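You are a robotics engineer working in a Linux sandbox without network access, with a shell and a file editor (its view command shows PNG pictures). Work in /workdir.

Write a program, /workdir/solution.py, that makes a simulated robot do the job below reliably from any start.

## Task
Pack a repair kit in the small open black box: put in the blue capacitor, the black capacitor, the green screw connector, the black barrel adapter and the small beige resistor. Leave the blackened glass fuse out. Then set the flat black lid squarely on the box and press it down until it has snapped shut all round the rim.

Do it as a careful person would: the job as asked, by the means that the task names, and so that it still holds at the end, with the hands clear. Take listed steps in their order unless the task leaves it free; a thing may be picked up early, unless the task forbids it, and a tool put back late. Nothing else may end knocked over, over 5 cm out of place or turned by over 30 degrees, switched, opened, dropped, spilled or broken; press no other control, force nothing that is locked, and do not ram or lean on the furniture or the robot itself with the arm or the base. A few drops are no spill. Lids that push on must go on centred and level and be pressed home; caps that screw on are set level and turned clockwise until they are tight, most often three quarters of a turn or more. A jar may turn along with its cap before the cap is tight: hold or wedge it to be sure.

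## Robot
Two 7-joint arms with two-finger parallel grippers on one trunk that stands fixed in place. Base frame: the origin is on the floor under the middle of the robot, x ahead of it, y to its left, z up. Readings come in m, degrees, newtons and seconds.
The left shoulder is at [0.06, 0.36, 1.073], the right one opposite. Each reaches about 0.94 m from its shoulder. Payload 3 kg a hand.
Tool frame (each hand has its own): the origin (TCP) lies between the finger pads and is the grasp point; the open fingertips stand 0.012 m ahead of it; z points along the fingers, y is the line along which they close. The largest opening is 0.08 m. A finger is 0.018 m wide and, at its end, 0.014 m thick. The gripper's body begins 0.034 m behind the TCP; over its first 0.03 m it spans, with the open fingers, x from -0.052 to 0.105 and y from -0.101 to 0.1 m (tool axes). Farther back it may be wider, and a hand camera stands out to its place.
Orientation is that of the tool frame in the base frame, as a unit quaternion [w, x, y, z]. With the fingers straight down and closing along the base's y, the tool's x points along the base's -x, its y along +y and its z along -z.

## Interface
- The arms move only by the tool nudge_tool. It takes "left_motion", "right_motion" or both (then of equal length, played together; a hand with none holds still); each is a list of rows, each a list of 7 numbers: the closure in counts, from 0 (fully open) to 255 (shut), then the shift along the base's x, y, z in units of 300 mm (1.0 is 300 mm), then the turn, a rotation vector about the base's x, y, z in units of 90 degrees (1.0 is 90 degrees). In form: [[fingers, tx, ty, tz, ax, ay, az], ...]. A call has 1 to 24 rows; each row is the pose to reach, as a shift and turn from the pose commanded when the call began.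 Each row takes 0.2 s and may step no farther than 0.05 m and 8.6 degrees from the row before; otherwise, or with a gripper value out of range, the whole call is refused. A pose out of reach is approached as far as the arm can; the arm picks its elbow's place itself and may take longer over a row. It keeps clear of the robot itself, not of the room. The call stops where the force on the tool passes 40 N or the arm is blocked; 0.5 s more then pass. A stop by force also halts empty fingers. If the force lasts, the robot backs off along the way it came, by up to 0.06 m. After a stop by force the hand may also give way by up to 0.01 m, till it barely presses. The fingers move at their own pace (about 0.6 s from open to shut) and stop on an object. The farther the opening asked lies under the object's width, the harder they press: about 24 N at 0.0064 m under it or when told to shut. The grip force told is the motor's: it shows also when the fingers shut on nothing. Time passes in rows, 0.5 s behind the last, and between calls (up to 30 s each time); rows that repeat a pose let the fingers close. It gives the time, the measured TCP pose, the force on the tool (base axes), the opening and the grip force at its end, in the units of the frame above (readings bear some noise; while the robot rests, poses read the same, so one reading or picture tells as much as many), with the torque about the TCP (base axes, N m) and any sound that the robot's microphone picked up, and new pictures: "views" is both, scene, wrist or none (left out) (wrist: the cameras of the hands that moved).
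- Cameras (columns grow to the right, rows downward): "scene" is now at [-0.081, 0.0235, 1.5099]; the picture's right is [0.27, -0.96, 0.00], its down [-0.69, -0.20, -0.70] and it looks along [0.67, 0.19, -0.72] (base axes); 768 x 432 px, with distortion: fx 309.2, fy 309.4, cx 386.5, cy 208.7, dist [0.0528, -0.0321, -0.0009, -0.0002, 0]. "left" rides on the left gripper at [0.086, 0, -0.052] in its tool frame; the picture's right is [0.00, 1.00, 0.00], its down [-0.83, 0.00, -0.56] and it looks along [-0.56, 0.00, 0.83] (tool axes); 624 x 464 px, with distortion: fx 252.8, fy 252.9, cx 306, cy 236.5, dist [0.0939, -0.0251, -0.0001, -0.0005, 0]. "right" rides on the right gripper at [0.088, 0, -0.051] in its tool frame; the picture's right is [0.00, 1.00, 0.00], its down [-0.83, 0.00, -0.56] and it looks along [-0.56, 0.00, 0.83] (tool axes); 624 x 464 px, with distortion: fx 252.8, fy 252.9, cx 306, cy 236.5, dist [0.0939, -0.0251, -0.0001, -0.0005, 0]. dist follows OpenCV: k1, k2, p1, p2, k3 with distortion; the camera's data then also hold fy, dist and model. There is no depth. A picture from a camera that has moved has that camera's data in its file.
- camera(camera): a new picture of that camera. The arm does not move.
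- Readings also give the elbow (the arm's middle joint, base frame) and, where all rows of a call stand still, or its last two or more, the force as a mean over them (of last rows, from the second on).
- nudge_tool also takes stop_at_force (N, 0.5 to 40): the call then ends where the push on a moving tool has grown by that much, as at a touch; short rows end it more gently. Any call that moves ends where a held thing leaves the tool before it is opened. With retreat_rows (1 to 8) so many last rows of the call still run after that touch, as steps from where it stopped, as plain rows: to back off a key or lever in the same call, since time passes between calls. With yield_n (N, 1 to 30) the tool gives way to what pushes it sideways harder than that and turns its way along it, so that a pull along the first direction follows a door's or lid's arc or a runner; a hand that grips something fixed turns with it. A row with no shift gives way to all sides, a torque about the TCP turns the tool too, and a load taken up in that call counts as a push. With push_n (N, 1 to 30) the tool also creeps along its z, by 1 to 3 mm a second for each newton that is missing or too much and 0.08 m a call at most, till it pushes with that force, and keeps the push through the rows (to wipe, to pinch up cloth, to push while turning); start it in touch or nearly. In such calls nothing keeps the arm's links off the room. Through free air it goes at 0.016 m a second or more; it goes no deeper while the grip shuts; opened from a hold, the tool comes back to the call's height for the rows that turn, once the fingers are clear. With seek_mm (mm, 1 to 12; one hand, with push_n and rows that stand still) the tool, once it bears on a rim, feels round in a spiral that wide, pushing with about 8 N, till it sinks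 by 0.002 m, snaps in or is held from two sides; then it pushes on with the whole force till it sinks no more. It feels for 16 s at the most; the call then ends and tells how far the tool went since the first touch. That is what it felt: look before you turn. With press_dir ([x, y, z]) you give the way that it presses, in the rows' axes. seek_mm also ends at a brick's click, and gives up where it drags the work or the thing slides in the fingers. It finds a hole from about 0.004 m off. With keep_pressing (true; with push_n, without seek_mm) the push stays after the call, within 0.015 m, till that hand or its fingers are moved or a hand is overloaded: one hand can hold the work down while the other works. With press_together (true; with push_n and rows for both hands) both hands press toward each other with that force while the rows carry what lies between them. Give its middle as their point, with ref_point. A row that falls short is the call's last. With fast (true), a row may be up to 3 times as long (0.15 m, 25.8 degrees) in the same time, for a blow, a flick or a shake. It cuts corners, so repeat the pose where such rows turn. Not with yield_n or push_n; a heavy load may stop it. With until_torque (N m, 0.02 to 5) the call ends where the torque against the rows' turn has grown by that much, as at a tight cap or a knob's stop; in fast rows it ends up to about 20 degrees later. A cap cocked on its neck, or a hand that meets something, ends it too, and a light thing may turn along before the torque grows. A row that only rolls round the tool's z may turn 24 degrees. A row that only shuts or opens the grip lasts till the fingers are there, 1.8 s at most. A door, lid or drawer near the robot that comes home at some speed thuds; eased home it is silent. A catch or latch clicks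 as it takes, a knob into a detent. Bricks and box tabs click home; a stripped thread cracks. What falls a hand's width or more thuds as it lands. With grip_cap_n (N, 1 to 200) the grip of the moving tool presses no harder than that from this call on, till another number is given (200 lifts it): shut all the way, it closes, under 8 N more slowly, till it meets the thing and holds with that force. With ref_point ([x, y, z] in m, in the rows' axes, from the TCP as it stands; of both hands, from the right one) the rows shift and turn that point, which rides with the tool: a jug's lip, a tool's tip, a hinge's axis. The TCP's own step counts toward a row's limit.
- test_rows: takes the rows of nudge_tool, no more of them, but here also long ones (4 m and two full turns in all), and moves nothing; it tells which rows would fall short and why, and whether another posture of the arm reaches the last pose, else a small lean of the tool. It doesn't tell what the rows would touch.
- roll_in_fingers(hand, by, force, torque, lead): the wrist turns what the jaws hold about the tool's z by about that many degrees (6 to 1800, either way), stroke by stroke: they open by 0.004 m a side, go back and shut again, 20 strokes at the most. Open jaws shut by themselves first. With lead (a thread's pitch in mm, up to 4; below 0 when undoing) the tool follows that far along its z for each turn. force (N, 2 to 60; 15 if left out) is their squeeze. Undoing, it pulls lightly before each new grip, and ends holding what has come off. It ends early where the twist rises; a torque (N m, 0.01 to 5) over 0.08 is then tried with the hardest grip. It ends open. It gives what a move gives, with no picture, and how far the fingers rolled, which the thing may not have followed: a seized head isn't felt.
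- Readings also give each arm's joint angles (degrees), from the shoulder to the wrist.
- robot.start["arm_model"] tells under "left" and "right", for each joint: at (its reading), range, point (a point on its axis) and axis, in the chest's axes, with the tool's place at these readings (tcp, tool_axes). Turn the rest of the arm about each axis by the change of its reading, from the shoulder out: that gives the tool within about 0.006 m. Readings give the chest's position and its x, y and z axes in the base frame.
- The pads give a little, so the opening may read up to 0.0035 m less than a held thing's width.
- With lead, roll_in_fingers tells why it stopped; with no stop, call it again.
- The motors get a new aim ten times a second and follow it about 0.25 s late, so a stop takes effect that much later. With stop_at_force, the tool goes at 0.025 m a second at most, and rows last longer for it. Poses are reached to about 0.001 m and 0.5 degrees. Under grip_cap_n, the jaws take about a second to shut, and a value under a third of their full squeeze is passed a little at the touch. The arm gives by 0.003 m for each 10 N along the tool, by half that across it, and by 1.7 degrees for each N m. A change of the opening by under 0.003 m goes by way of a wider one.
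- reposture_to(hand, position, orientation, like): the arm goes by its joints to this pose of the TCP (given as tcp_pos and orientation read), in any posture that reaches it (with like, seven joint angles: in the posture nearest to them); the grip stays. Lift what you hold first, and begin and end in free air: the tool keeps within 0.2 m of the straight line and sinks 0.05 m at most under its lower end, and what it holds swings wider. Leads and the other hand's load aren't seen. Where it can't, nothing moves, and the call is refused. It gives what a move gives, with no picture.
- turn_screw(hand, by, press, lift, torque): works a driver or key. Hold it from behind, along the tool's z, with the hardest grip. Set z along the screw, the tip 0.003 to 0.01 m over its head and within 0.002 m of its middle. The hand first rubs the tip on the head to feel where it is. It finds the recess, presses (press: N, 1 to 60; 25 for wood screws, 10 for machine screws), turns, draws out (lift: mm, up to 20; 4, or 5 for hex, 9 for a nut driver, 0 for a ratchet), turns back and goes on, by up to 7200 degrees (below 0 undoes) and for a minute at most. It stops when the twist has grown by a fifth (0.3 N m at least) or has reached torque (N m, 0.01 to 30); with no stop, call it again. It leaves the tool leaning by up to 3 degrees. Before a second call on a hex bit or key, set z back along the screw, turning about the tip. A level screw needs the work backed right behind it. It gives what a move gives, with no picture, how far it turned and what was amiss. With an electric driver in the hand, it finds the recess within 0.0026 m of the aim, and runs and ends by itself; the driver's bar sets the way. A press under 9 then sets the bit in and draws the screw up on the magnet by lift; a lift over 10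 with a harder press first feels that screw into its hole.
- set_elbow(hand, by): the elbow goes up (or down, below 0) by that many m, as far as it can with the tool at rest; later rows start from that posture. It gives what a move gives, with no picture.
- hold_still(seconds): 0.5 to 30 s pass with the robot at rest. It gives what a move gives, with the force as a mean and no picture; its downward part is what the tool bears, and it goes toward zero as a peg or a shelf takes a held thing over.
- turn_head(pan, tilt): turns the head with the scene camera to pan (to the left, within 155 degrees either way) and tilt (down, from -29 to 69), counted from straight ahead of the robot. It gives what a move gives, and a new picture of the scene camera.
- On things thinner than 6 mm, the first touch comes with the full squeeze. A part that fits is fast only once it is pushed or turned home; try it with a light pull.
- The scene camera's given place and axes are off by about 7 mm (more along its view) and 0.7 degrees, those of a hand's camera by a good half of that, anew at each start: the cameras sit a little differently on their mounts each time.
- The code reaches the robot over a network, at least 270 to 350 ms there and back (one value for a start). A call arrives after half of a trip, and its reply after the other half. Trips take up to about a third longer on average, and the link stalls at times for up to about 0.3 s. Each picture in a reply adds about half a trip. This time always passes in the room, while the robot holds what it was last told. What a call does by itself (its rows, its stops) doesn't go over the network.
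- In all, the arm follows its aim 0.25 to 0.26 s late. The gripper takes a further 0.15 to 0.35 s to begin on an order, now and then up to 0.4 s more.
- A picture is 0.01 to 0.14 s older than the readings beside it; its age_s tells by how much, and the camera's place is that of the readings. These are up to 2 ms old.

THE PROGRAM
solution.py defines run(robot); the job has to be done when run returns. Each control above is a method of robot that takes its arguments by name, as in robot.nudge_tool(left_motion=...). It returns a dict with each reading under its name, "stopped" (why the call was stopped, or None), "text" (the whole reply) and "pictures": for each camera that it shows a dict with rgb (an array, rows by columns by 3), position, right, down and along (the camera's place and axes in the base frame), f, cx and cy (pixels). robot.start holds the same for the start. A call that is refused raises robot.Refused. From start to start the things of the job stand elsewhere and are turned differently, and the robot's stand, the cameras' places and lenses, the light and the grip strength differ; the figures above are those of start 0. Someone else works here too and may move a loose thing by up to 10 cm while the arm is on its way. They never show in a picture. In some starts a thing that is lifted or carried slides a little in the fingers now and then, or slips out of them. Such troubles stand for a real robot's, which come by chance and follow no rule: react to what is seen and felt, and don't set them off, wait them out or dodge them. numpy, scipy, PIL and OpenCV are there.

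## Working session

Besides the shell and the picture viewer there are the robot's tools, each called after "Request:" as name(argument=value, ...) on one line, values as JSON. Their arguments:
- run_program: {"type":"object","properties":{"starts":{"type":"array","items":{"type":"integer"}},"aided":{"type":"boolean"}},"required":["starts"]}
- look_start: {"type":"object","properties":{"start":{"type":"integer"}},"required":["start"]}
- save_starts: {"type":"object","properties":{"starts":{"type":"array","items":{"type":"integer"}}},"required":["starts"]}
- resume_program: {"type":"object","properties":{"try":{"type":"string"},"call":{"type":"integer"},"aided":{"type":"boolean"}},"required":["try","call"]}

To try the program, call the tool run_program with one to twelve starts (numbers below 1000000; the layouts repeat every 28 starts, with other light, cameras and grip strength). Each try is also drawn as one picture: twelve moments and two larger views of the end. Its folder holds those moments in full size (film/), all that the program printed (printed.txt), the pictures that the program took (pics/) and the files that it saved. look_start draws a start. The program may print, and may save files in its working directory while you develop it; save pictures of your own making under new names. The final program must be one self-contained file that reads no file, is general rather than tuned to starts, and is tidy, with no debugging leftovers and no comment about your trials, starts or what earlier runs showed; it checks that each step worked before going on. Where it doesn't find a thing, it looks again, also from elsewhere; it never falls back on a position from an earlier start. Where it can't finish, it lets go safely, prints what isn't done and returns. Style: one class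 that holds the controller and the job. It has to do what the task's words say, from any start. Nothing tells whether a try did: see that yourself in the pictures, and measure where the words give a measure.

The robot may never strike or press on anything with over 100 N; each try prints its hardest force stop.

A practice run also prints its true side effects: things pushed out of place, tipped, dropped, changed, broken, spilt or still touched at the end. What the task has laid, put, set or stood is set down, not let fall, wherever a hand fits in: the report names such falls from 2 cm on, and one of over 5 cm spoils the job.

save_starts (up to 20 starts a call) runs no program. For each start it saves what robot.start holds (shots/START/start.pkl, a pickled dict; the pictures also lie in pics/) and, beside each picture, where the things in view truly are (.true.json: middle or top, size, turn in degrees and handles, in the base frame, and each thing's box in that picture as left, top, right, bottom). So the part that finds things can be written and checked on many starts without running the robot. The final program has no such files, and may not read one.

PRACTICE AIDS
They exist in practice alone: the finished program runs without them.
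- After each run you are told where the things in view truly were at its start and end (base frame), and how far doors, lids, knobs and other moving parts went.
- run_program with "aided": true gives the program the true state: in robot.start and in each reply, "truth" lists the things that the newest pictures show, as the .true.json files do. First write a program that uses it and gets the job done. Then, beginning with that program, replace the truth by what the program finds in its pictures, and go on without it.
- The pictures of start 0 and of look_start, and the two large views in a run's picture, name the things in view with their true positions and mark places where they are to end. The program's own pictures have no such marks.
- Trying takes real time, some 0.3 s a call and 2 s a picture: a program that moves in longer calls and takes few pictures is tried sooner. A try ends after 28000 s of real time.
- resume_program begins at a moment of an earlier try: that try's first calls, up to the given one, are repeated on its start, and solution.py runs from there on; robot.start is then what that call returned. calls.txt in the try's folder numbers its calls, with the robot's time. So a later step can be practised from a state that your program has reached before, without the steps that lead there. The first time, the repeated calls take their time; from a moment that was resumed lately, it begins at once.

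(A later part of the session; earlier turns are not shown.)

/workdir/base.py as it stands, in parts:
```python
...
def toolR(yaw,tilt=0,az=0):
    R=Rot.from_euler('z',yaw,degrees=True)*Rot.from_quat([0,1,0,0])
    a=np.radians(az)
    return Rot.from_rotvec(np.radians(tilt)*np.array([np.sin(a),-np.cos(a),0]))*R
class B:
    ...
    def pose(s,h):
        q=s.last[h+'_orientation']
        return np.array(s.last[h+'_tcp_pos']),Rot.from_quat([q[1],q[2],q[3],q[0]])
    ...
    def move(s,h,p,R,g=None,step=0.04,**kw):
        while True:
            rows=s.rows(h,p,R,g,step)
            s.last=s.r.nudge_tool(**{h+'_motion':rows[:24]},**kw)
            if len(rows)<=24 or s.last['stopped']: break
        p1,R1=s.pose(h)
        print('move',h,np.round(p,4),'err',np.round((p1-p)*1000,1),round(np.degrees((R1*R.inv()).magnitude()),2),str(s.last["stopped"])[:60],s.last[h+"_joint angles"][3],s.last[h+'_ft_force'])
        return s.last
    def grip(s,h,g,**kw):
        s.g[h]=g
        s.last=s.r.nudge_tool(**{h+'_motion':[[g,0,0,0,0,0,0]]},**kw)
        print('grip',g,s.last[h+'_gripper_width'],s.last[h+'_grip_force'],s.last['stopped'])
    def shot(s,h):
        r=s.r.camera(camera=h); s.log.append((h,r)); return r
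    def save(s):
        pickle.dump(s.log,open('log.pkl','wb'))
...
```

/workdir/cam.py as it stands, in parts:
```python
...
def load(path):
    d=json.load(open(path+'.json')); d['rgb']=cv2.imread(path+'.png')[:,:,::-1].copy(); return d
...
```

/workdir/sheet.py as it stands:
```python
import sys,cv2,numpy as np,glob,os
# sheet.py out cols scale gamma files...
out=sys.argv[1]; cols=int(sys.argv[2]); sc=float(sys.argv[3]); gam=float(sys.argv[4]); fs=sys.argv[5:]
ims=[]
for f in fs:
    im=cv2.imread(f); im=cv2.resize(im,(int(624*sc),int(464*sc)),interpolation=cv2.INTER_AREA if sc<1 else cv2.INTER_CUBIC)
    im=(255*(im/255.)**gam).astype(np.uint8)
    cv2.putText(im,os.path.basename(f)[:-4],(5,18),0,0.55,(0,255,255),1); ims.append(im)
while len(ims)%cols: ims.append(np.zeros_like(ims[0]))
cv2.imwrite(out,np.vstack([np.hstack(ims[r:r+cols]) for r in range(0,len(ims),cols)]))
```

View /workdir/tmp/a.png

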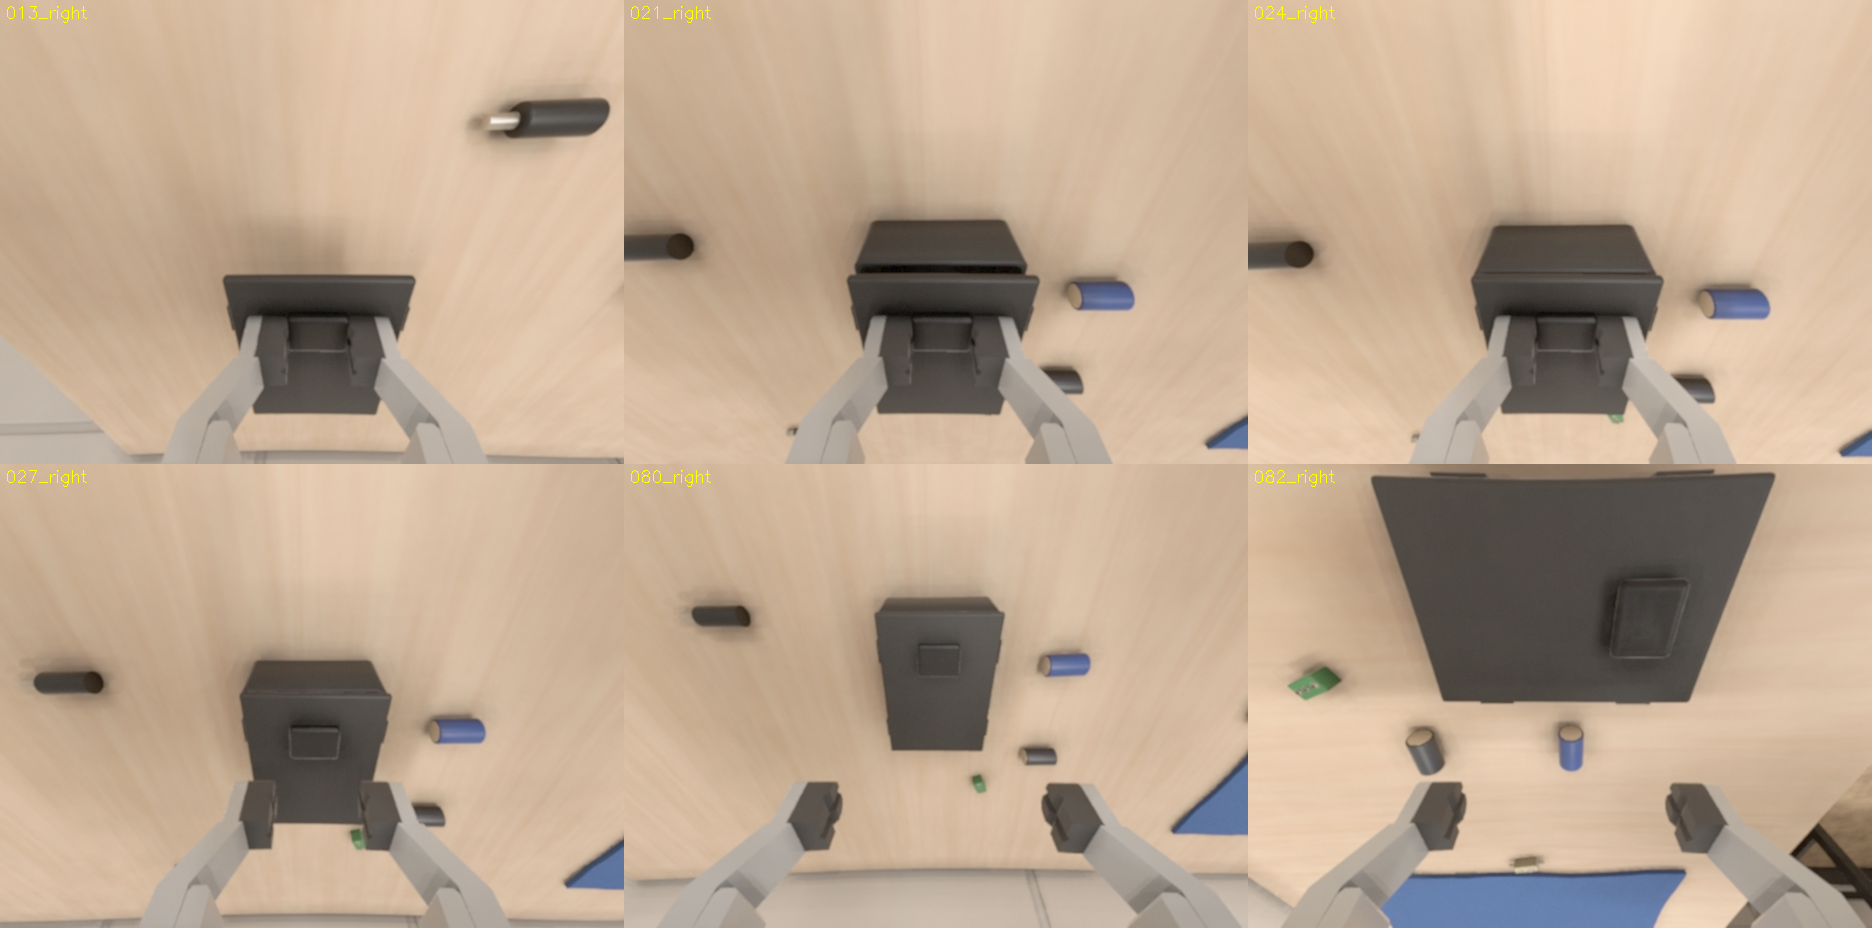

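```bash
cd /workdir; cat > truth.py <<'E'
import json,glob,numpy as np
def layout(i):
    th={}
    for f in glob.glob(f'shots/{i}/pics/*.true.json'):
        for t in json.load(open(f))['things']:
            if 'size' in t: th[(t['name'],tuple(t['centre']))]=t
    o={}
    for k in sorted(th):
        n={'barrel adapter':'adapter','capacitor':'blue','project box':'box','project box lid':'lid','screw connector':'connector','small resistor':'resistor','blackened fuse':'fuse'}[k[0]]
        if n=='blue' and n in o: n='black'
        o[n]=th[k]
    return o
if __name__=='__main__':
  for i in range(28):
    o=layout(i); s=f'{i:2d} '
    for n in ('box','lid','blue','black','connector','adapter','resistor'):
        c=np.array(o[n]['centre'][:2]); s+=f"{n[:4]} {np.hypot(*(c-[.06,.36]))*1000:.0f}/{np.hypot(*(c-[.06,-.36]))*1000:.0f} "
    c=np.array(o['box']['centre'][:2]); y=o['box']['yaw']
    print(s,'boxyaw rel L %.0f R %.0f'%tuple((y-np.degrees(np.arctan2(c[1]-sy,c[0]-.06))+90)%180-90 for sy in (.36,-.36)))
E
python3 truth.py
cat > e3.py <<'E'
def run(robot):
    b=B(robot); h='left'; Z=np.array([0,0,1.])
    b.move('right',[0.5,-0.35,0.95],toolR(0))
    b.move(h,[0.65,0.15,0.9],toolR(-90),g=150)
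    b.move(h,[0.76,0.12,0.87],toolR(-200,30,-20)); 
    t=b.th('project box',h)[0]
    y=(t['yaw']+90)%180-90; c=np.array(t['centre']); c[2]=0
    u=np.array([np.cos(np.radians(y)),np.sin(np.radians(y)),0]); v=np.array([-u[1],u[0],0])
    R=toolR(y-180,35,y); a=R.apply([0,0,1])
    p=c-0.036*u+0.033*v+0.771*Z
    b.move(h,p-0.02*a+0.02*Z,R); b.shot(h)
    b.move(h,p,R,step=0.01); b.shot(h)
    b.grip(h,255)
    p=p-0.03*u+0.002*Z
    b.move(h,p,R,step=0.01); b.th('project box',h)
    p=p-0.22*u
    b.move(h,p,toolR(y-180+45,35,y+45),step=0.015); b.th('project box',h)
    b.grip(h,150)
    b.move(h,p+0.06*Z,toolR(y-180+45,35,y+45),step=0.015); b.th('project box',h)
    # how true are the readings: small repeated moves
    b.move(h,[0.62,0.2,0.85],toolR(-90),g=0)
    for k in range(6):
        b.last=robot.nudge_tool(left_motion=[[0,0,0,0.0,0,0,0]]); print(b.last['left_tcp_pos'],b.last['left_orientation']); b.shot(h)
    for k in range(8):
        b.last=robot.nudge_tool(left_motion=[[0,0.002/0.3*(-1)**k,0,0.0,0,0,0]]); print(b.last['left_tcp_pos'],b.last['left_orientation']); b.shot(h)
    for k in range(8):
        b.last=robot.nudge_tool(left_motion=[[0,0.02/0.3*(-1)**k,0,0.0,0,0,0]]*2); print(b.last['left_tcp_pos'],b.last['left_orientation']); b.shot(h)
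    b.save()
E
cat base.py e3.py > solution.py
```

```text
 0 box 846/882 lid 841/731 blue 663/842 blac 750/913 conn 636/695 adap 720/681 resi 675/722  boxyaw rel L 24 R -25
 1 box 849/926 lid 870/716 blue 678/810 blac 763/884 conn 501/782 adap 749/659 resi 620/740  boxyaw rel L -64 R 69
 2 box 799/769 lid 870/716 blue 678/810 blac 763/884 conn 680/862 adap 749/659 resi 632/720  boxyaw rel L 21 R -33
 3 box 633/697 lid 901/704 blue 696/781 blac 779/857 conn 646/851 adap 780/640 resi 779/922  boxyaw rel L 7 R -58
 4 box 645/599 lid 841/731 blue 663/842 blac 750/913 conn 748/947 adap 720/681 resi 603/818  boxyaw rel L 43 R -27
 5 box 623/879 lid 841/731 blue 663/842 blac 750/913 conn 544/650 adap 720/681 resi 821/983  boxyaw rel L -1 R -56
 6 box 715/615 lid 910/764 blue 725/850 blac 811/925 conn 862/827 adap 789/705 resi 527/838  boxyaw rel L -2 R -67
 7 box 822/831 lid 841/731 blue 663/842 blac 750/913 conn 755/725 adap 720/681 resi 867/1060  boxyaw rel L -90 R 38
 8 box 643/627 lid 870/716 blue 678/810 blac 763/884 conn 620/745 adap 749/659 resi 685/939  boxyaw rel L -33 R 78
 9 box 741/821 lid 841/731 blue 663/842 blac 750/913 conn 652/926 adap 720/681 resi 598/687  boxyaw rel L 59 R 4
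10 box 862/890 lid 910/764 blue 725/850 blac 811/925 conn 759/964 adap 789/705 resi 647/852  boxyaw rel L -51 R 81
11 box 816/832 lid 870/716 blue 678/810 blac 763/884 conn 489/750 adap 749/659 resi 671/851  boxyaw rel L -16 R -68
12 box 845/823 lid 901/704 blue 696/781 blac 779/857 conn 566/800 adap 780/640 resi 735/912  boxyaw rel L 35 R -16
13 box 775/780 lid 901/704 blue 696/781 blac 779/857 conn 850/938 adap 780/640 resi 553/786  boxyaw rel L 50 R -5
14 box 615/647 lid 870/716 blue 678/810 blac 763/884 conn 791/814 adap 749/659 resi 503/736  boxyaw rel L -39 R 71
15 box 756/809 lid 870/716 blue 678/810 blac 763/884 conn 548/825 adap 749/659 resi 481/858  boxyaw rel L -61 R 64
16 box 806/746 lid 870/716 blue 678/810 blac 763/884 conn 546/804 adap 749/659 resi 665/894  boxyaw rel L 82 R 27
17 box 654/649 lid 882/778 blue 711/881 blac 799/953 conn 755/652 adap 762/725 resi 632/817  boxyaw rel L 25 R -42
18 box 781/811 lid 870/716 blue 678/810 blac 763/884 conn 758/705 adap 749/659 resi 750/948  boxyaw rel L 12 R -42
19 box 713/762 lid 870/716 blue 678/810 blac 763/884 conn 817/891 adap 749/659 resi 687/943  boxyaw rel L 24 R -35
20 box 649/678 lid 940/753 blue 742/822 blac 826/900 conn 761/716 adap 819/687 resi 601/822  boxyaw rel L -8 R -74
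21 box 745/836 lid 841/731 blue 663/842 blac 750/913 conn 804/763 adap 720/681 resi 500/829  boxyaw rel L -36 R -89
22 box 905/961 lid 870/716 blue 678/810 blac 763/884 conn 700/620 adap 749/659 resi 780/945  boxyaw rel L -3 R -49
23 box 729/771 lid 882/778 blue 711/881 blac 799/953 conn 625/908 adap 762/725 resi 721/919  boxyaw rel L 25 R -33
24 box 692/634 lid 882/778 blue 711/881 blac 799/953 conn 542/824 adap 762/725 resi 897/1078  boxyaw rel L 72 R 6
25 box 719/718 lid 901/704 blue 696/781 blac 779/857 conn 684/840 adap 780/640 resi 872/1028  boxyaw rel L -17 R -77
26 box 684/849 lid 940/753 blue 742/822 blac 826/900 conn 832/866 adap 819/687 resi 779/797  boxyaw rel L 46 R -9
27 box 862/928 lid 841/731 blue 663/842 blac 750/913 conn 873/821 adap 720/681 resi 655/949  boxyaw rel L -79 R 54
```

Request:
run_program(starts=[22], aided=true)

```text
start 22: the program ran to its end; ended at 65 s after 61 calls; force stops 0; side effects: none; picture: runs/006_start22/film.png
truly, at the start (base frame, m): capacitor middle [0.7, 0.137, 0.748], turned 0.0 degrees; project box middle [0.918, 0.072, 0.756], turned -22.0 degrees; capacitor middle [0.79, 0.138, 0.748], turned 0.0 degrees; screw connector middle [0.61, -0.073, 0.745], turned -88.0 degrees; barrel adapter middle [0.66, -0.088, 0.746], turned 0.0 degrees; small resistor middle [0.823, 0.198, 0.744], turned -21.0 degrees; project box lid middle [0.75, -0.17, 0.744], turned 0.0 degrees; microfibre cloth middle [0.761, 0.471, 0.743]
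truly, at the end (base frame, m): capacitor middle [0.635, 0.127, 0.748], turned -170.0 degrees; project box middle [0.707, 0.191, 0.756], turned 23.0 degrees; capacitor middle [0.656, 0.139, 0.748], turned -165.0 degrees; screw connector middle [0.61, -0.073, 0.745], turned -88.0 degrees; barrel adapter middle [0.66, -0.088, 0.746], turned 0.0 degrees; small resistor middle [0.823, 0.199, 0.744], turned -23.0 degrees; microfibre cloth middle [0.761, 0.471, 0.743]; project box lid middle [0.75, -0.17, 0.744], turned 0.0 degrees
move right [ 0.5  -0.35  0.95] err [-2.5 -2.7  0.4] 0.16 None 147.6 [0.2, -0.4, 0.7]
move left [0.65 0.15 0.9 ] err [ 0.8 -0.5 -0.4] 0.38 None 110.0 [1.1, 0.5, 0.3]
move left [0.76 0.12 0.87] err [-0.2 -0.6  0.7] 0.41 None 100.2 [-0.9, 0.8, -0.1]
truth [([0.918, 0.072, 0.756], -22.0, 0, [0.74, 0.773])]
move left [0.8863 0.1204 0.8074] err [-4.5  1.8  2.8] 0.23 None 61.7 [0.4, 0.2, 0.5]
move left [0.897  0.1161 0.771 ] err [ 3.7  0.5 -2.9] 0.38 None 43.5 [-0.3, -0.3, -1.4]
grip 255 0.0024 41.1 None
move left [0.8692 0.1273 0.773 ] err [ 0.2 -1.6  0.1] 0.43 None 63.2 [0.4, 0.3, 0.3]
truth [([0.887, 0.084, 0.76], -22.0, 1, [0.743, 0.778])]
move left [0.6652 0.2097 0.773 ] err [-0.3 -0.6 -1.3] 0.57 None 120.1 [0.6, -0.4, 0.4]
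truth [([0.707, 0.192, 0.76], 23.0, 0, [0.743, 0.777])]
grip 150 0.0334 0.0 None
move left [0.6652 0.2097 0.833 ] err [0.1 2.4 1.1] 0.15 None 123.5 [0.4, -0.6, -0.1]
truth [([0.707, 0.191, 0.756], 23.0, 0, [0.74, 0.773])]
move left [0.62 0.2  0.85] err [ 1.4 -1.9 -0.1] 0.18 None 119.7 [-0.8, -0.6, 0.5]
[0.6214, 0.1988, 0.8496] [-0.001, 0.708, 0.706, -0.001]
[0.6214, 0.1988, 0.8496] [-0.001, 0.708, 0.706, -0.001]
[0.6214, 0.1988, 0.8496] [-0.001, 0.708, 0.706, -0.001]
[0.6214, 0.1988, 0.8496] [-0.001, 0.708, 0.706, -0.001]
[0.6214, 0.1988, 0.8496] [-0.001, 0.708, 0.706, -0.001]
[0.6214, 0.1988, 0.8496] [-0.001, 0.708, 0.706, -0.001]
[0.6232, 0.199, 0.8499] [-0.001, 0.708, 0.706, -0.001]
[0.6208, 0.1998, 0.8494] [-0.001, 0.708, 0.706, -0.001]
[0.623, 0.1991, 0.8502] [-0.001, 0.708, 0.706, -0.001]
[0.6207, 0.1993, 0.8497] [-0.001, 0.708, 0.706, -0.001]
[0.6223, 0.1991, 0.8499] [-0.001, 0.708, 0.706, -0.001]
[0.6203, 0.1993, 0.8496] [-0.001, 0.708, 0.706, -0.001]
[0.6234, 0.1993, 0.8498] [-0.001, 0.708, 0.706, -0.001]
[0.6204, 0.1993, 0.8504] [-0.001, 0.708, 0.706, -0.001]
[0.6391, 0.2002, 0.8496] [-0.001, 0.708, 0.706, -0.001]
[0.6195, 0.1983, 0.8498] [-0.001, 0.708, 0.706, -0.001]
[0.6392, 0.1979, 0.8503] [-0.001, 0.708, 0.706, -0.001]
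[0.6196, 0.1988, 0.8508] [-0.001, 0.708, 0.706, -0.001]
[0.6382, 0.1982, 0.8495] [-0.001, 0.708, 0.706, -0.001]
[0.6185, 0.1976, 0.8502] [-0.001, 0.708, 0.706, -0.001]
[0.6379, 0.1968, 0.8499] [-0.001, 0.708, 0.706, -0.001]
[0.6195, 0.1982, 0.8504] [-0.001, 0.708, 0.706, -0.001]
```

```bash
cd /workdir; cat > e4.py <<'E'
def run(robot):
    b=B(robot); Z=np.array([0,0,1.])
    b.move('left',[0.60,0.06,0.86],toolR(-90),g=191)
    b.move('right',[0.60,-0.12,0.90],toolR(90,50,90)); b.shot('right')
    b.move('left',[0.60,0.08,0.86],toolR(0)); b.shot('right')
    b.move('left',[0.60,0.10,0.86],toolR(90)); b.shot('right')
    b.move('right',[0.5,-0.38,0.98],toolR(0))
    h='left'
    b.move(h,[0.60,0.25,0.86],toolR(-90),g=200)
    b.move(h,[0.87,0.27,0.82],toolR(-180,20,0),g=200)
    for tilt in (20,30,40,45,50,55):
        R=toolR(-180,tilt,0)
        b.move(h,[0.87,0.27,0.785],R)
        b.move(h,[0.87,0.27,0.74],R,step=0.002,stop_at_force=3)
        print('TILT',tilt,b.pose(h)[0][2]-0.74,0.012*np.cos(np.radians(tilt))+0.009*np.sin(np.radians(tilt)))
        b.move(h,[0.87,0.27,0.80],R)
    b.move(h,[0.87,0.27,0.86],toolR(-180,20,0))
    b.move(h,[0.62,0.27,0.86],toolR(-90,0,0))
    for tilt in (10,20,25,30):
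        R=toolR(-90,tilt,0)
        b.move(h,[0.62,0.27,0.79],R)
        b.move(h,[0.62,0.27,0.745],R,step=0.002,stop_at_force=3)
        print('ROLL',tilt,b.pose(h)[0][2]-0.74)
        b.move(h,[0.62,0.27,0.81],R)
    for tilt in (10,20,25,30):
        R=toolR(0,tilt,0)
        b.move(h,[0.65,0.27,0.79],R)
        b.move(h,[0.65,0.27,0.745],R,step=0.002,stop_at_force=3)
        print('CAM',tilt,b.pose(h)[0][2]-0.74)
        b.move(h,[0.65,0.27,0.81],R)
    # finger flare: opening against the depth reached inside the box
    t=b.th('project box',h)[0]
    y=(t['yaw']+90)%180-90; c=np.array(t['centre']); c[2]=0; R=toolR(y)
    b.move(h,c+0.82*Z,R)
    for w in (0.016,0.020,0.024,0.028,0.032,0.036):
        b.move(h,c+0.80*Z,R,g=int(255*(1-w/0.08))); b.move(h,c+0.79*Z,R)
        b.move(h,c+0.75*Z,R,step=0.002,stop_at_force=3)
        print('DEPTH',w,b.last['left_gripper_width'],b.pose(h)[0][2]-0.752); b.th('project box',h)
    b.move(h,c+0.82*Z,R)
    b.save()
E
cat base.py e4.py > solution.py
```

```text
(no output)
```

Request:
run_program(starts=[4], aided=true)

```text
start 4: the program ran to its end; ended at 175 s after 81 calls; force stops 0; side effects: none; picture: runs/007_start4/film.png
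truly, at the start (base frame, m): capacitor middle [0.7, 0.187, 0.748], turned 0.0 degrees; project box middle [0.566, -0.04, 0.756], turned -175.0 degrees; capacitor middle [0.79, 0.188, 0.748], turned 0.0 degrees; screw connector middle [0.797, 0.234, 0.745], turned 89.0 degrees; barrel adapter middle [0.66, -0.038, 0.746], turned 0.0 degrees; small resistor middle [0.645, 0.212, 0.744], turned 79.0 degrees; project box lid middle [0.75, -0.12, 0.744], turned 0.0 degrees; blackened fuse middle [0.88, -0.03, 0.743], turned 0.0 degrees
truly, at the end (base frame, m): capacitor middle [0.7, 0.187, 0.748], turned 0.0 degrees; project box middle [0.567, -0.04, 0.756], turned -175.0 degrees; capacitor middle [0.79, 0.188, 0.748], turned 0.0 degrees; screw connector middle [0.797, 0.234, 0.745], turned 89.0 degrees; barrel adapter middle [0.66, -0.038, 0.746], turned 0.0 degrees; small resistor middle [0.645, 0.212, 0.744], turned 79.0 degrees; project box lid middle [0.75, -0.12, 0.744], turned 0.0 degrees; blackened fuse middle [0.88, -0.03, 0.743], turned 0.0 degrees
.5, -0.6, -0.4]
move left [ 0.566 -0.04   0.79 ] err [0.  0.8 0.3] 0.37 None 104.0 [1.0, -0.1, 0.9]
move left [ 0.566 -0.04   0.75 ] err [ 0.4 -0.6  6.4] 0.16 stopped in row 20 (left hand): the force on the tool changed 102.2 [0.6, 0.2, 0.0]
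DEPTH 0.016 0.0169 0.0043999999999999595
truth [([0.566, -0.04, 0.756], -175.0, 0, [0.74, 0.773])]
move left [ 0.566 -0.04   0.8  ] err [-1.   0.   0.6] 0.44 None 104.4 [-0.1, 0.1, -0.4]
move left [ 0.566 -0.04   0.79 ] err [ 0.5  0.3 -1. ] 0.17 None 103.8 [-0.6, -0.4, 0.1]
move left [ 0.566 -0.04   0.75 ] err [ 0.2 -0.5  7.6] 0.17 stopped in row 18 (left hand): the force on the tool changed 102.3 [1.0, 0.5, 0.7]
DEPTH 0.02 0.0198 0.005600000000000049
truth [([0.567, -0.04, 0.756], -175.0, 0, [0.74, 0.773])]
move left [ 0.566 -0.04   0.8  ] err [ 0.3  0.4 -1.2] 0.17 None 104.2 [0.8, -0.1, 0.3]
move left [ 0.566 -0.04   0.79 ] err [0.3 0.  0.3] 0.37 None 103.7 [-1.0, -0.3, 1.0]
move left [ 0.566 -0.04   0.75 ] err [-0.1 -0.2 11.8] 0.41 stopped in row 18 (left hand): the force on the tool changed 102.7 [0.0, 0.1, 1.0]
DEPTH 0.024 0.0245 0.009800000000000031
truth [([0.566, -0.04, 0.756], -175.0, 0, [0.74, 0.773])]
move left [ 0.566 -0.04   0.8  ] err [ 1.   0.4 -0.1] 0.04 None 104.1 [-0.2, 0.3, 0.9]
move left [ 0.566 -0.04   0.79 ] err [-0.7  0.3 -0.9] 0.04 None 104.0 [0.1, 0.8, -0.3]
move left [ 0.566 -0.04   0.75 ] err [-0.3 -0.6 17.2] 0.04 stopped in row 14 (left hand): the force on the tool changed 102.9 [0.2, -0.7, 0.3]
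DEPTH 0.028 0.0279 0.015199999999999991
truth [([0.566, -0.039, 0.756], -176.0, 0, [0.74, 0.773])]
move left [ 0.566 -0.04   0.8  ] err [-0.5 -0.9  0.1] 0.04 None 104.2 [0.9, 0.5, 0.2]
move left [ 0.566 -0.04   0.79 ] err [-0.8  0.3 -0.8] 0.12 None 104.0 [-0.6, 0.1, -0.2]
move left [ 0.566 -0.04   0.75 ] err [ 0.6  0.8 35.4] 0.12 stopped in row 5 (left hand): the force on the tool changed  103.7 [0.1, 0.4, 0.8]
DEPTH 0.032 0.0325 0.033399999999999985
truth [([0.567, -0.04, 0.756], -175.0, 0, [0.74, 0.773])]
move left [ 0.566 -0.04   0.8  ] err [ 0.1  0.3 -0.2] 0.04 None 104.3 [-0.6, 0.3, -0.6]
move left [ 0.566 -0.04   0.79 ] err [-0.1  0.2  0.1] 0.12 None 103.9 [0.0, -1.0, 0.4]
move left [ 0.566 -0.04   0.75 ] err [ 0.  -0.1 35.2] 0.04 stopped in row 4 (left hand): the force on the tool changed  103.7 [0.2, 0.0, 0.8]
DEPTH 0.036 0.0368 0.03320000000000001
truth [([0.567, -0.04, 0.756], -175.0, 0, [0.74, 0.773])]
move left [ 0.566 -0.04   0.82 ] err [ 0.1 -0.7 -0.4] 0.04 None 104.7 [-1.1, 0.9, -0.1]
```

View /workdir/runs/006_start22/film.png

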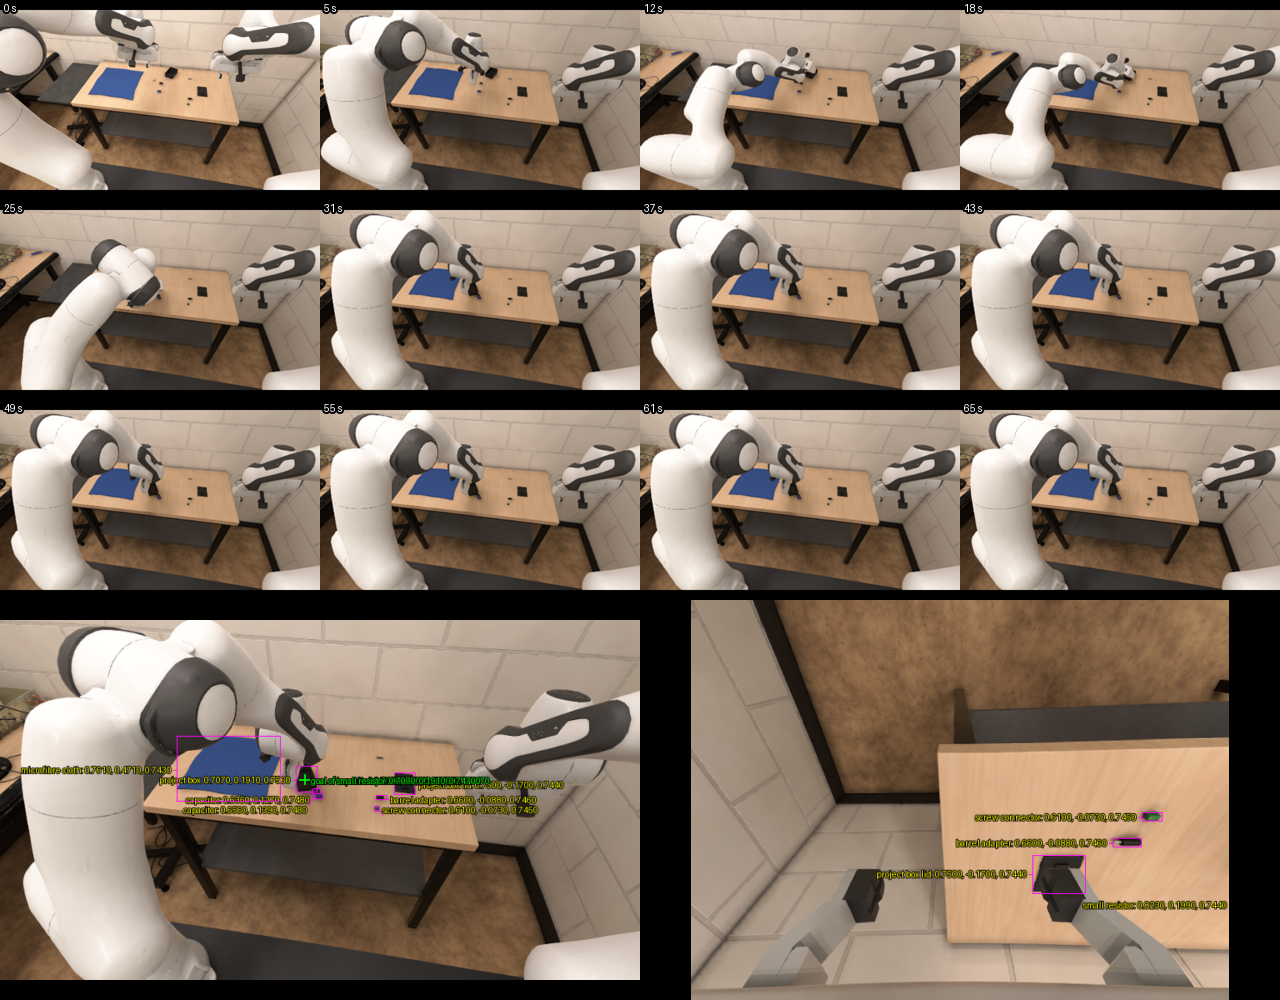

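```bash
cd /workdir; grep -E 'TILT|ROLL|CAM|DEPTH' runs/007_start4/printed.txt; grep -B1 -E 'TILT|ROLL|CAM' runs/007_start4/printed.txt | grep move| cut -c1-150; P=runs/007_start4/pics; python3 sheet.py tmp/a.png 3 1 0.8 $(ls $P/*_right.png | sed -n '2,4p')
```

```text
TILT 20 0.014600000000000057 0.014354492739361919
TILT 30 0.015100000000000002 0.014892304845413264
TILT 40 0.015199999999999991 0.01497762180460659
TILT 45 0.015100000000000002 0.014849242404917497
TILT 50 0.014900000000000024 0.014607851304309274
TILT 55 0.02200000000000002 0.014255285634813479
ROLL 10 0.01629999999999998
ROLL 20 0.019299999999999984
ROLL 25 0.02090000000000003
ROLL 30 0.02200000000000002
CAM 10 0.013700000000000045
CAM 20 0.014600000000000057
CAM 25 0.015100000000000002
CAM 30 0.015000000000000013
DEPTH 0.016 0.0169 0.0043999999999999595
DEPTH 0.02 0.0198 0.005600000000000049
DEPTH 0.024 0.0245 0.009800000000000031
DEPTH 0.028 0.0279 0.015199999999999991
DEPTH 0.032 0.0325 0.033399999999999985
DEPTH 0.036 0.0368 0.03320000000000001
move left [0.87 0.27 0.74] err [ 0.3  0.5 14.6] 0.12 stopped in row 19 (left hand): the force on the tool changed 63.6 [0.1, -0.6, -0.2]
move left [0.87 0.27 0.74] err [-0.7 -0.3 15.1] 0.23 stopped in row 18 (left hand): the force on the tool changed 70.9 [-0.9, 0.8, -0.2]
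move left [0.87 0.27 0.74] err [ 0.5  0.3 15.2] 0.26 stopped in row 18 (left hand): the force on the tool changed 72.6 [-0.6, 0.1, 1.3]
move left [0.87 0.27 0.74] err [ 0.7  0.5 15.1] 0.26 stopped in row 19 (left hand): the force on the tool changed 72.0 [0.7, 0.0, 0.1]
move left [0.87 0.27 0.74] err [ 0.  -0.6 14.9] 0.17 stopped in row 18 (left hand): the force on the tool changed 72.1 [-0.5, 0.6, 0.6]
move left [0.87 0.27 0.74] err [ 1.7 -1.  22. ] 0.44 stopped in row 16 (left hand): the arm was blocked (forearm  73.3 [-0.1, 0.3, -0.1]
move left [0.62  0.27  0.745] err [ 0.1  0.7 11.3] 0.26 stopped in row 20 (left hand): the force on the tool changed 125.9 [-0.2, -0.1, -0.5]
move left [0.62  0.27  0.745] err [-0.8  0.2 14.3] 0.24 stopped in row 17 (left hand): the force on the tool changed 129.7 [0.1, 0.4, 0.2]
move left [0.62  0.27  0.745] err [ 0.3 -0.2 15.9] 0.27 stopped in row 17 (left hand): the force on the tool changed 130.9 [-0.1, 1.1, 0.7]
move left [0.62  0.27  0.745] err [ 0.4 -0.1 17. ] 0.3 stopped in row 16 (left hand): the force on the tool changed 132.6 [-0.6, 0.1, 0.0]
move left [0.65  0.27  0.745] err [-0.3 -0.3  8.7] 0.17 stopped in row 21 (left hand): the force on the tool changed 120.7 [0.4, -0.5, 0.4]
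move left [0.65  0.27  0.745] err [-0.5 -0.4  9.6] 0.22 stopped in row 20 (left hand): the force on the tool changed 125.7 [-0.4, 0.7, 0.4]
move left [0.65  0.27  0.745] err [-0.9  0.  10.1] 0.23 stopped in row 20 (left hand): the force on the tool changed 127.5 [1.2, 0.1, 0.5]
move left [0.65  0.27  0.745] err [ 0.   0.3 10. ] 0.15 stopped in row 20 (left hand): the force on the tool changed 128.6 [0.1, -0.6, 1.0]
```

View /workdir/tmp/a.png

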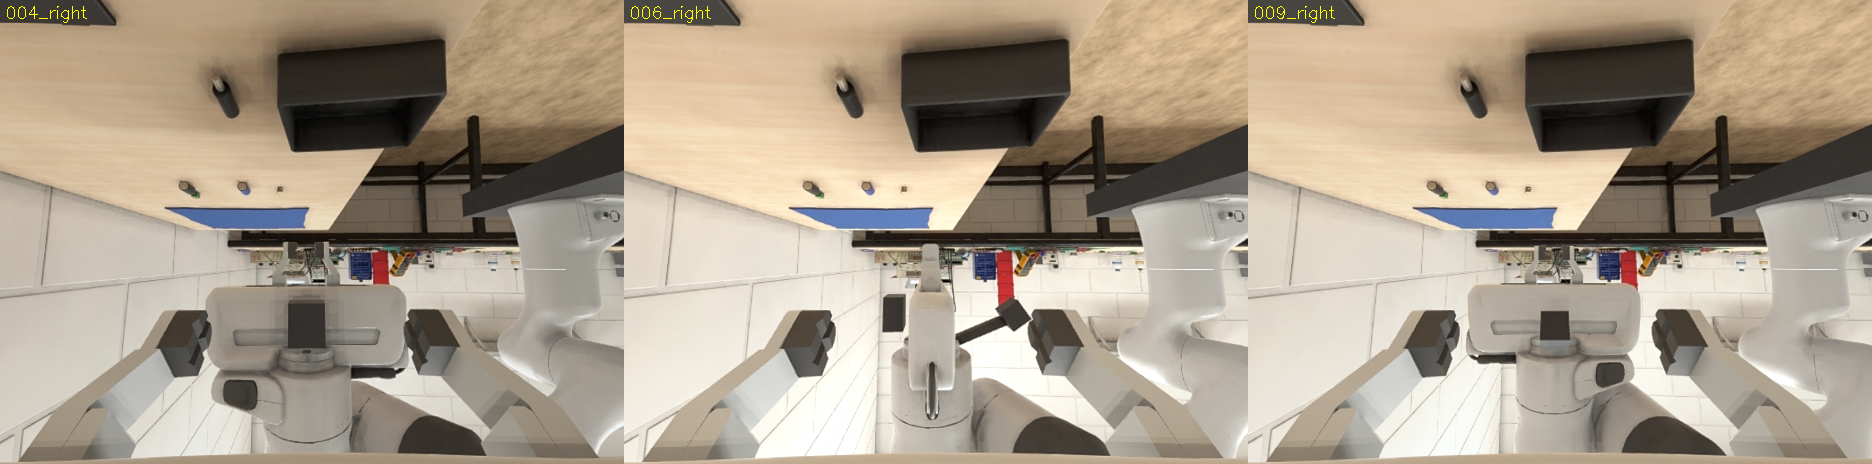

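```bash
cd /workdir; python3 - <<'E'
import cv2,numpy as np
def c(f,x0,y0,x1,y1,s=5):
    im=cv2.imread(f)[y0:y1,x0:x1]
    return cv2.resize(im,None,fx=s,fy=s,interpolation=cv2.INTER_CUBIC)
rows=[]
for f in ('runs/003_start0/pics/009_right.png','runs/005_start47/pics/080_right.png'):
    rows.append(np.hstack([c(f,110,290,230,400),c(f,390,290,510,400)]))
cv2.imwrite('tmp/a.png',np.vstack(rows))
E
```

```text
(no output)
```

View /workdir/tmp/a.png

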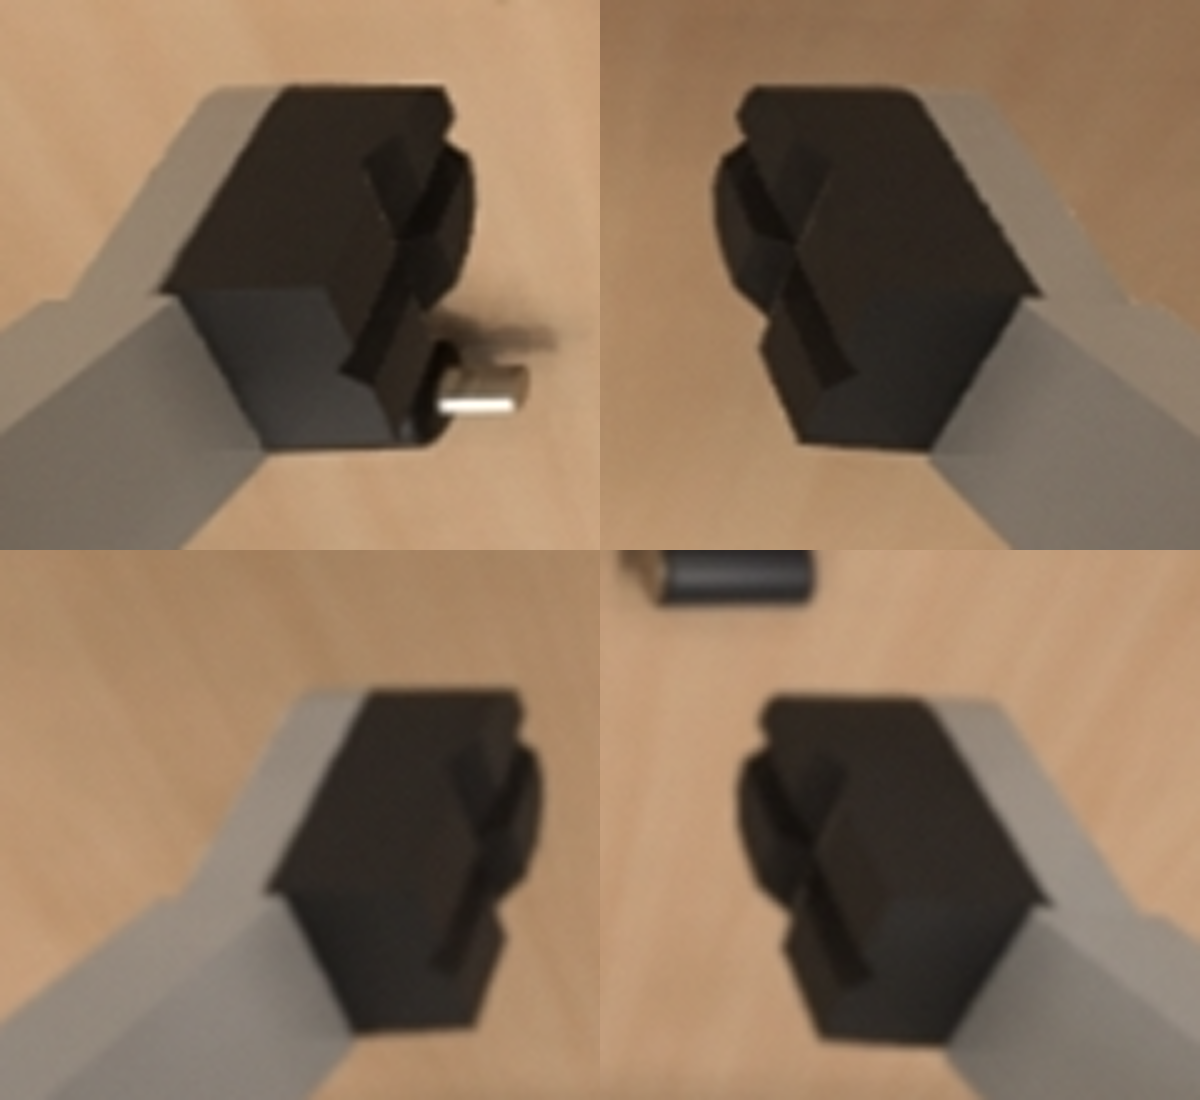

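```bash
cd /workdir; cat > e5.py <<'E'
import io,contextlib
def run(robot):
  with contextlib.redirect_stdout(io.StringIO()):
    b=B(robot); Z=np.array([0,0,1.]); T={}
    rng=np.random.default_rng(int(robot.start['left_tcp_pos'][0]*1e4))
    def shot(h,tag):
        r=robot.camera(camera=h)
        for t in r['truth']:
            if 'size' in t: T[t['name'] if t['name']!='capacitor' else 'cap%d'%(t['centre'][0]>min(u['centre'][0] for u in r['truth'] if u['name']=='capacitor'))]=t
        b.log.append(dict(hand=h,tag=tag,pic=r['pictures'][h],truth=r['truth'],pos=b.last[h+'_tcp_pos'],quat=b.last[h+'_orientation'],width=b.last[h+'_gripper_width']))
    b.move('left',[0.5,0.38,0.98],toolR(0))
    h='right'
    b.move(h,[0.62,-0.15,0.98],toolR(90)); shot(h,'high')
    b.move(h,[0.70,-0.10,0.98],toolR(180,34,0)); shot(h,'survey')
    c=np.array(T['project box lid']['centre'])*[1,1,0]
    for yaw,z in ((180,0.80),(90,0.80),(0,0.80),(0,0.87)):
        b.move(h,c+z*Z,toolR(yaw)); shot(h,'lid')
    c=np.array(T['barrel adapter']['centre'])*[1,1,0]
    b.move(h,c+0.80*Z,toolR(rng.uniform(-60,90)),g=160); shot(h,'adapter')
    b.move(h,[0.5,-0.38,0.98],toolR(0))
    h='left'
    b.move(h,[0.62,0.2,0.98],toolR(-90)); shot(h,'high')
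    b.move(h,[0.70,0.17,0.98],toolR(-180,34,0)); shot(h,'survey')
    for n in ('screw connector','small resistor','cap0','cap1','project box'):
        if n not in T: continue
        c=np.array(T[n]['centre'])*[1,1,0]; d=c[:2]-[.06,.36]; az=np.degrees(np.arctan2(d[1],d[0])); d=np.hypot(*d)
        tilt=float(np.clip((d-0.77)*350,0,40))
        if d>0.87: c[:2]=[.06,.36]+(c[:2]-[.06,.36])*0.87/d
        yaw=az+(rng.uniform(-185,-150) if tilt>10 else rng.uniform(-170,-30))
        b.move(h,c+0.81*Z,toolR(yaw,tilt,az),g=160); shot(h,n)
    b.save()
E
cat base.py e5.py > solution.py
```

```text
(no output)
```

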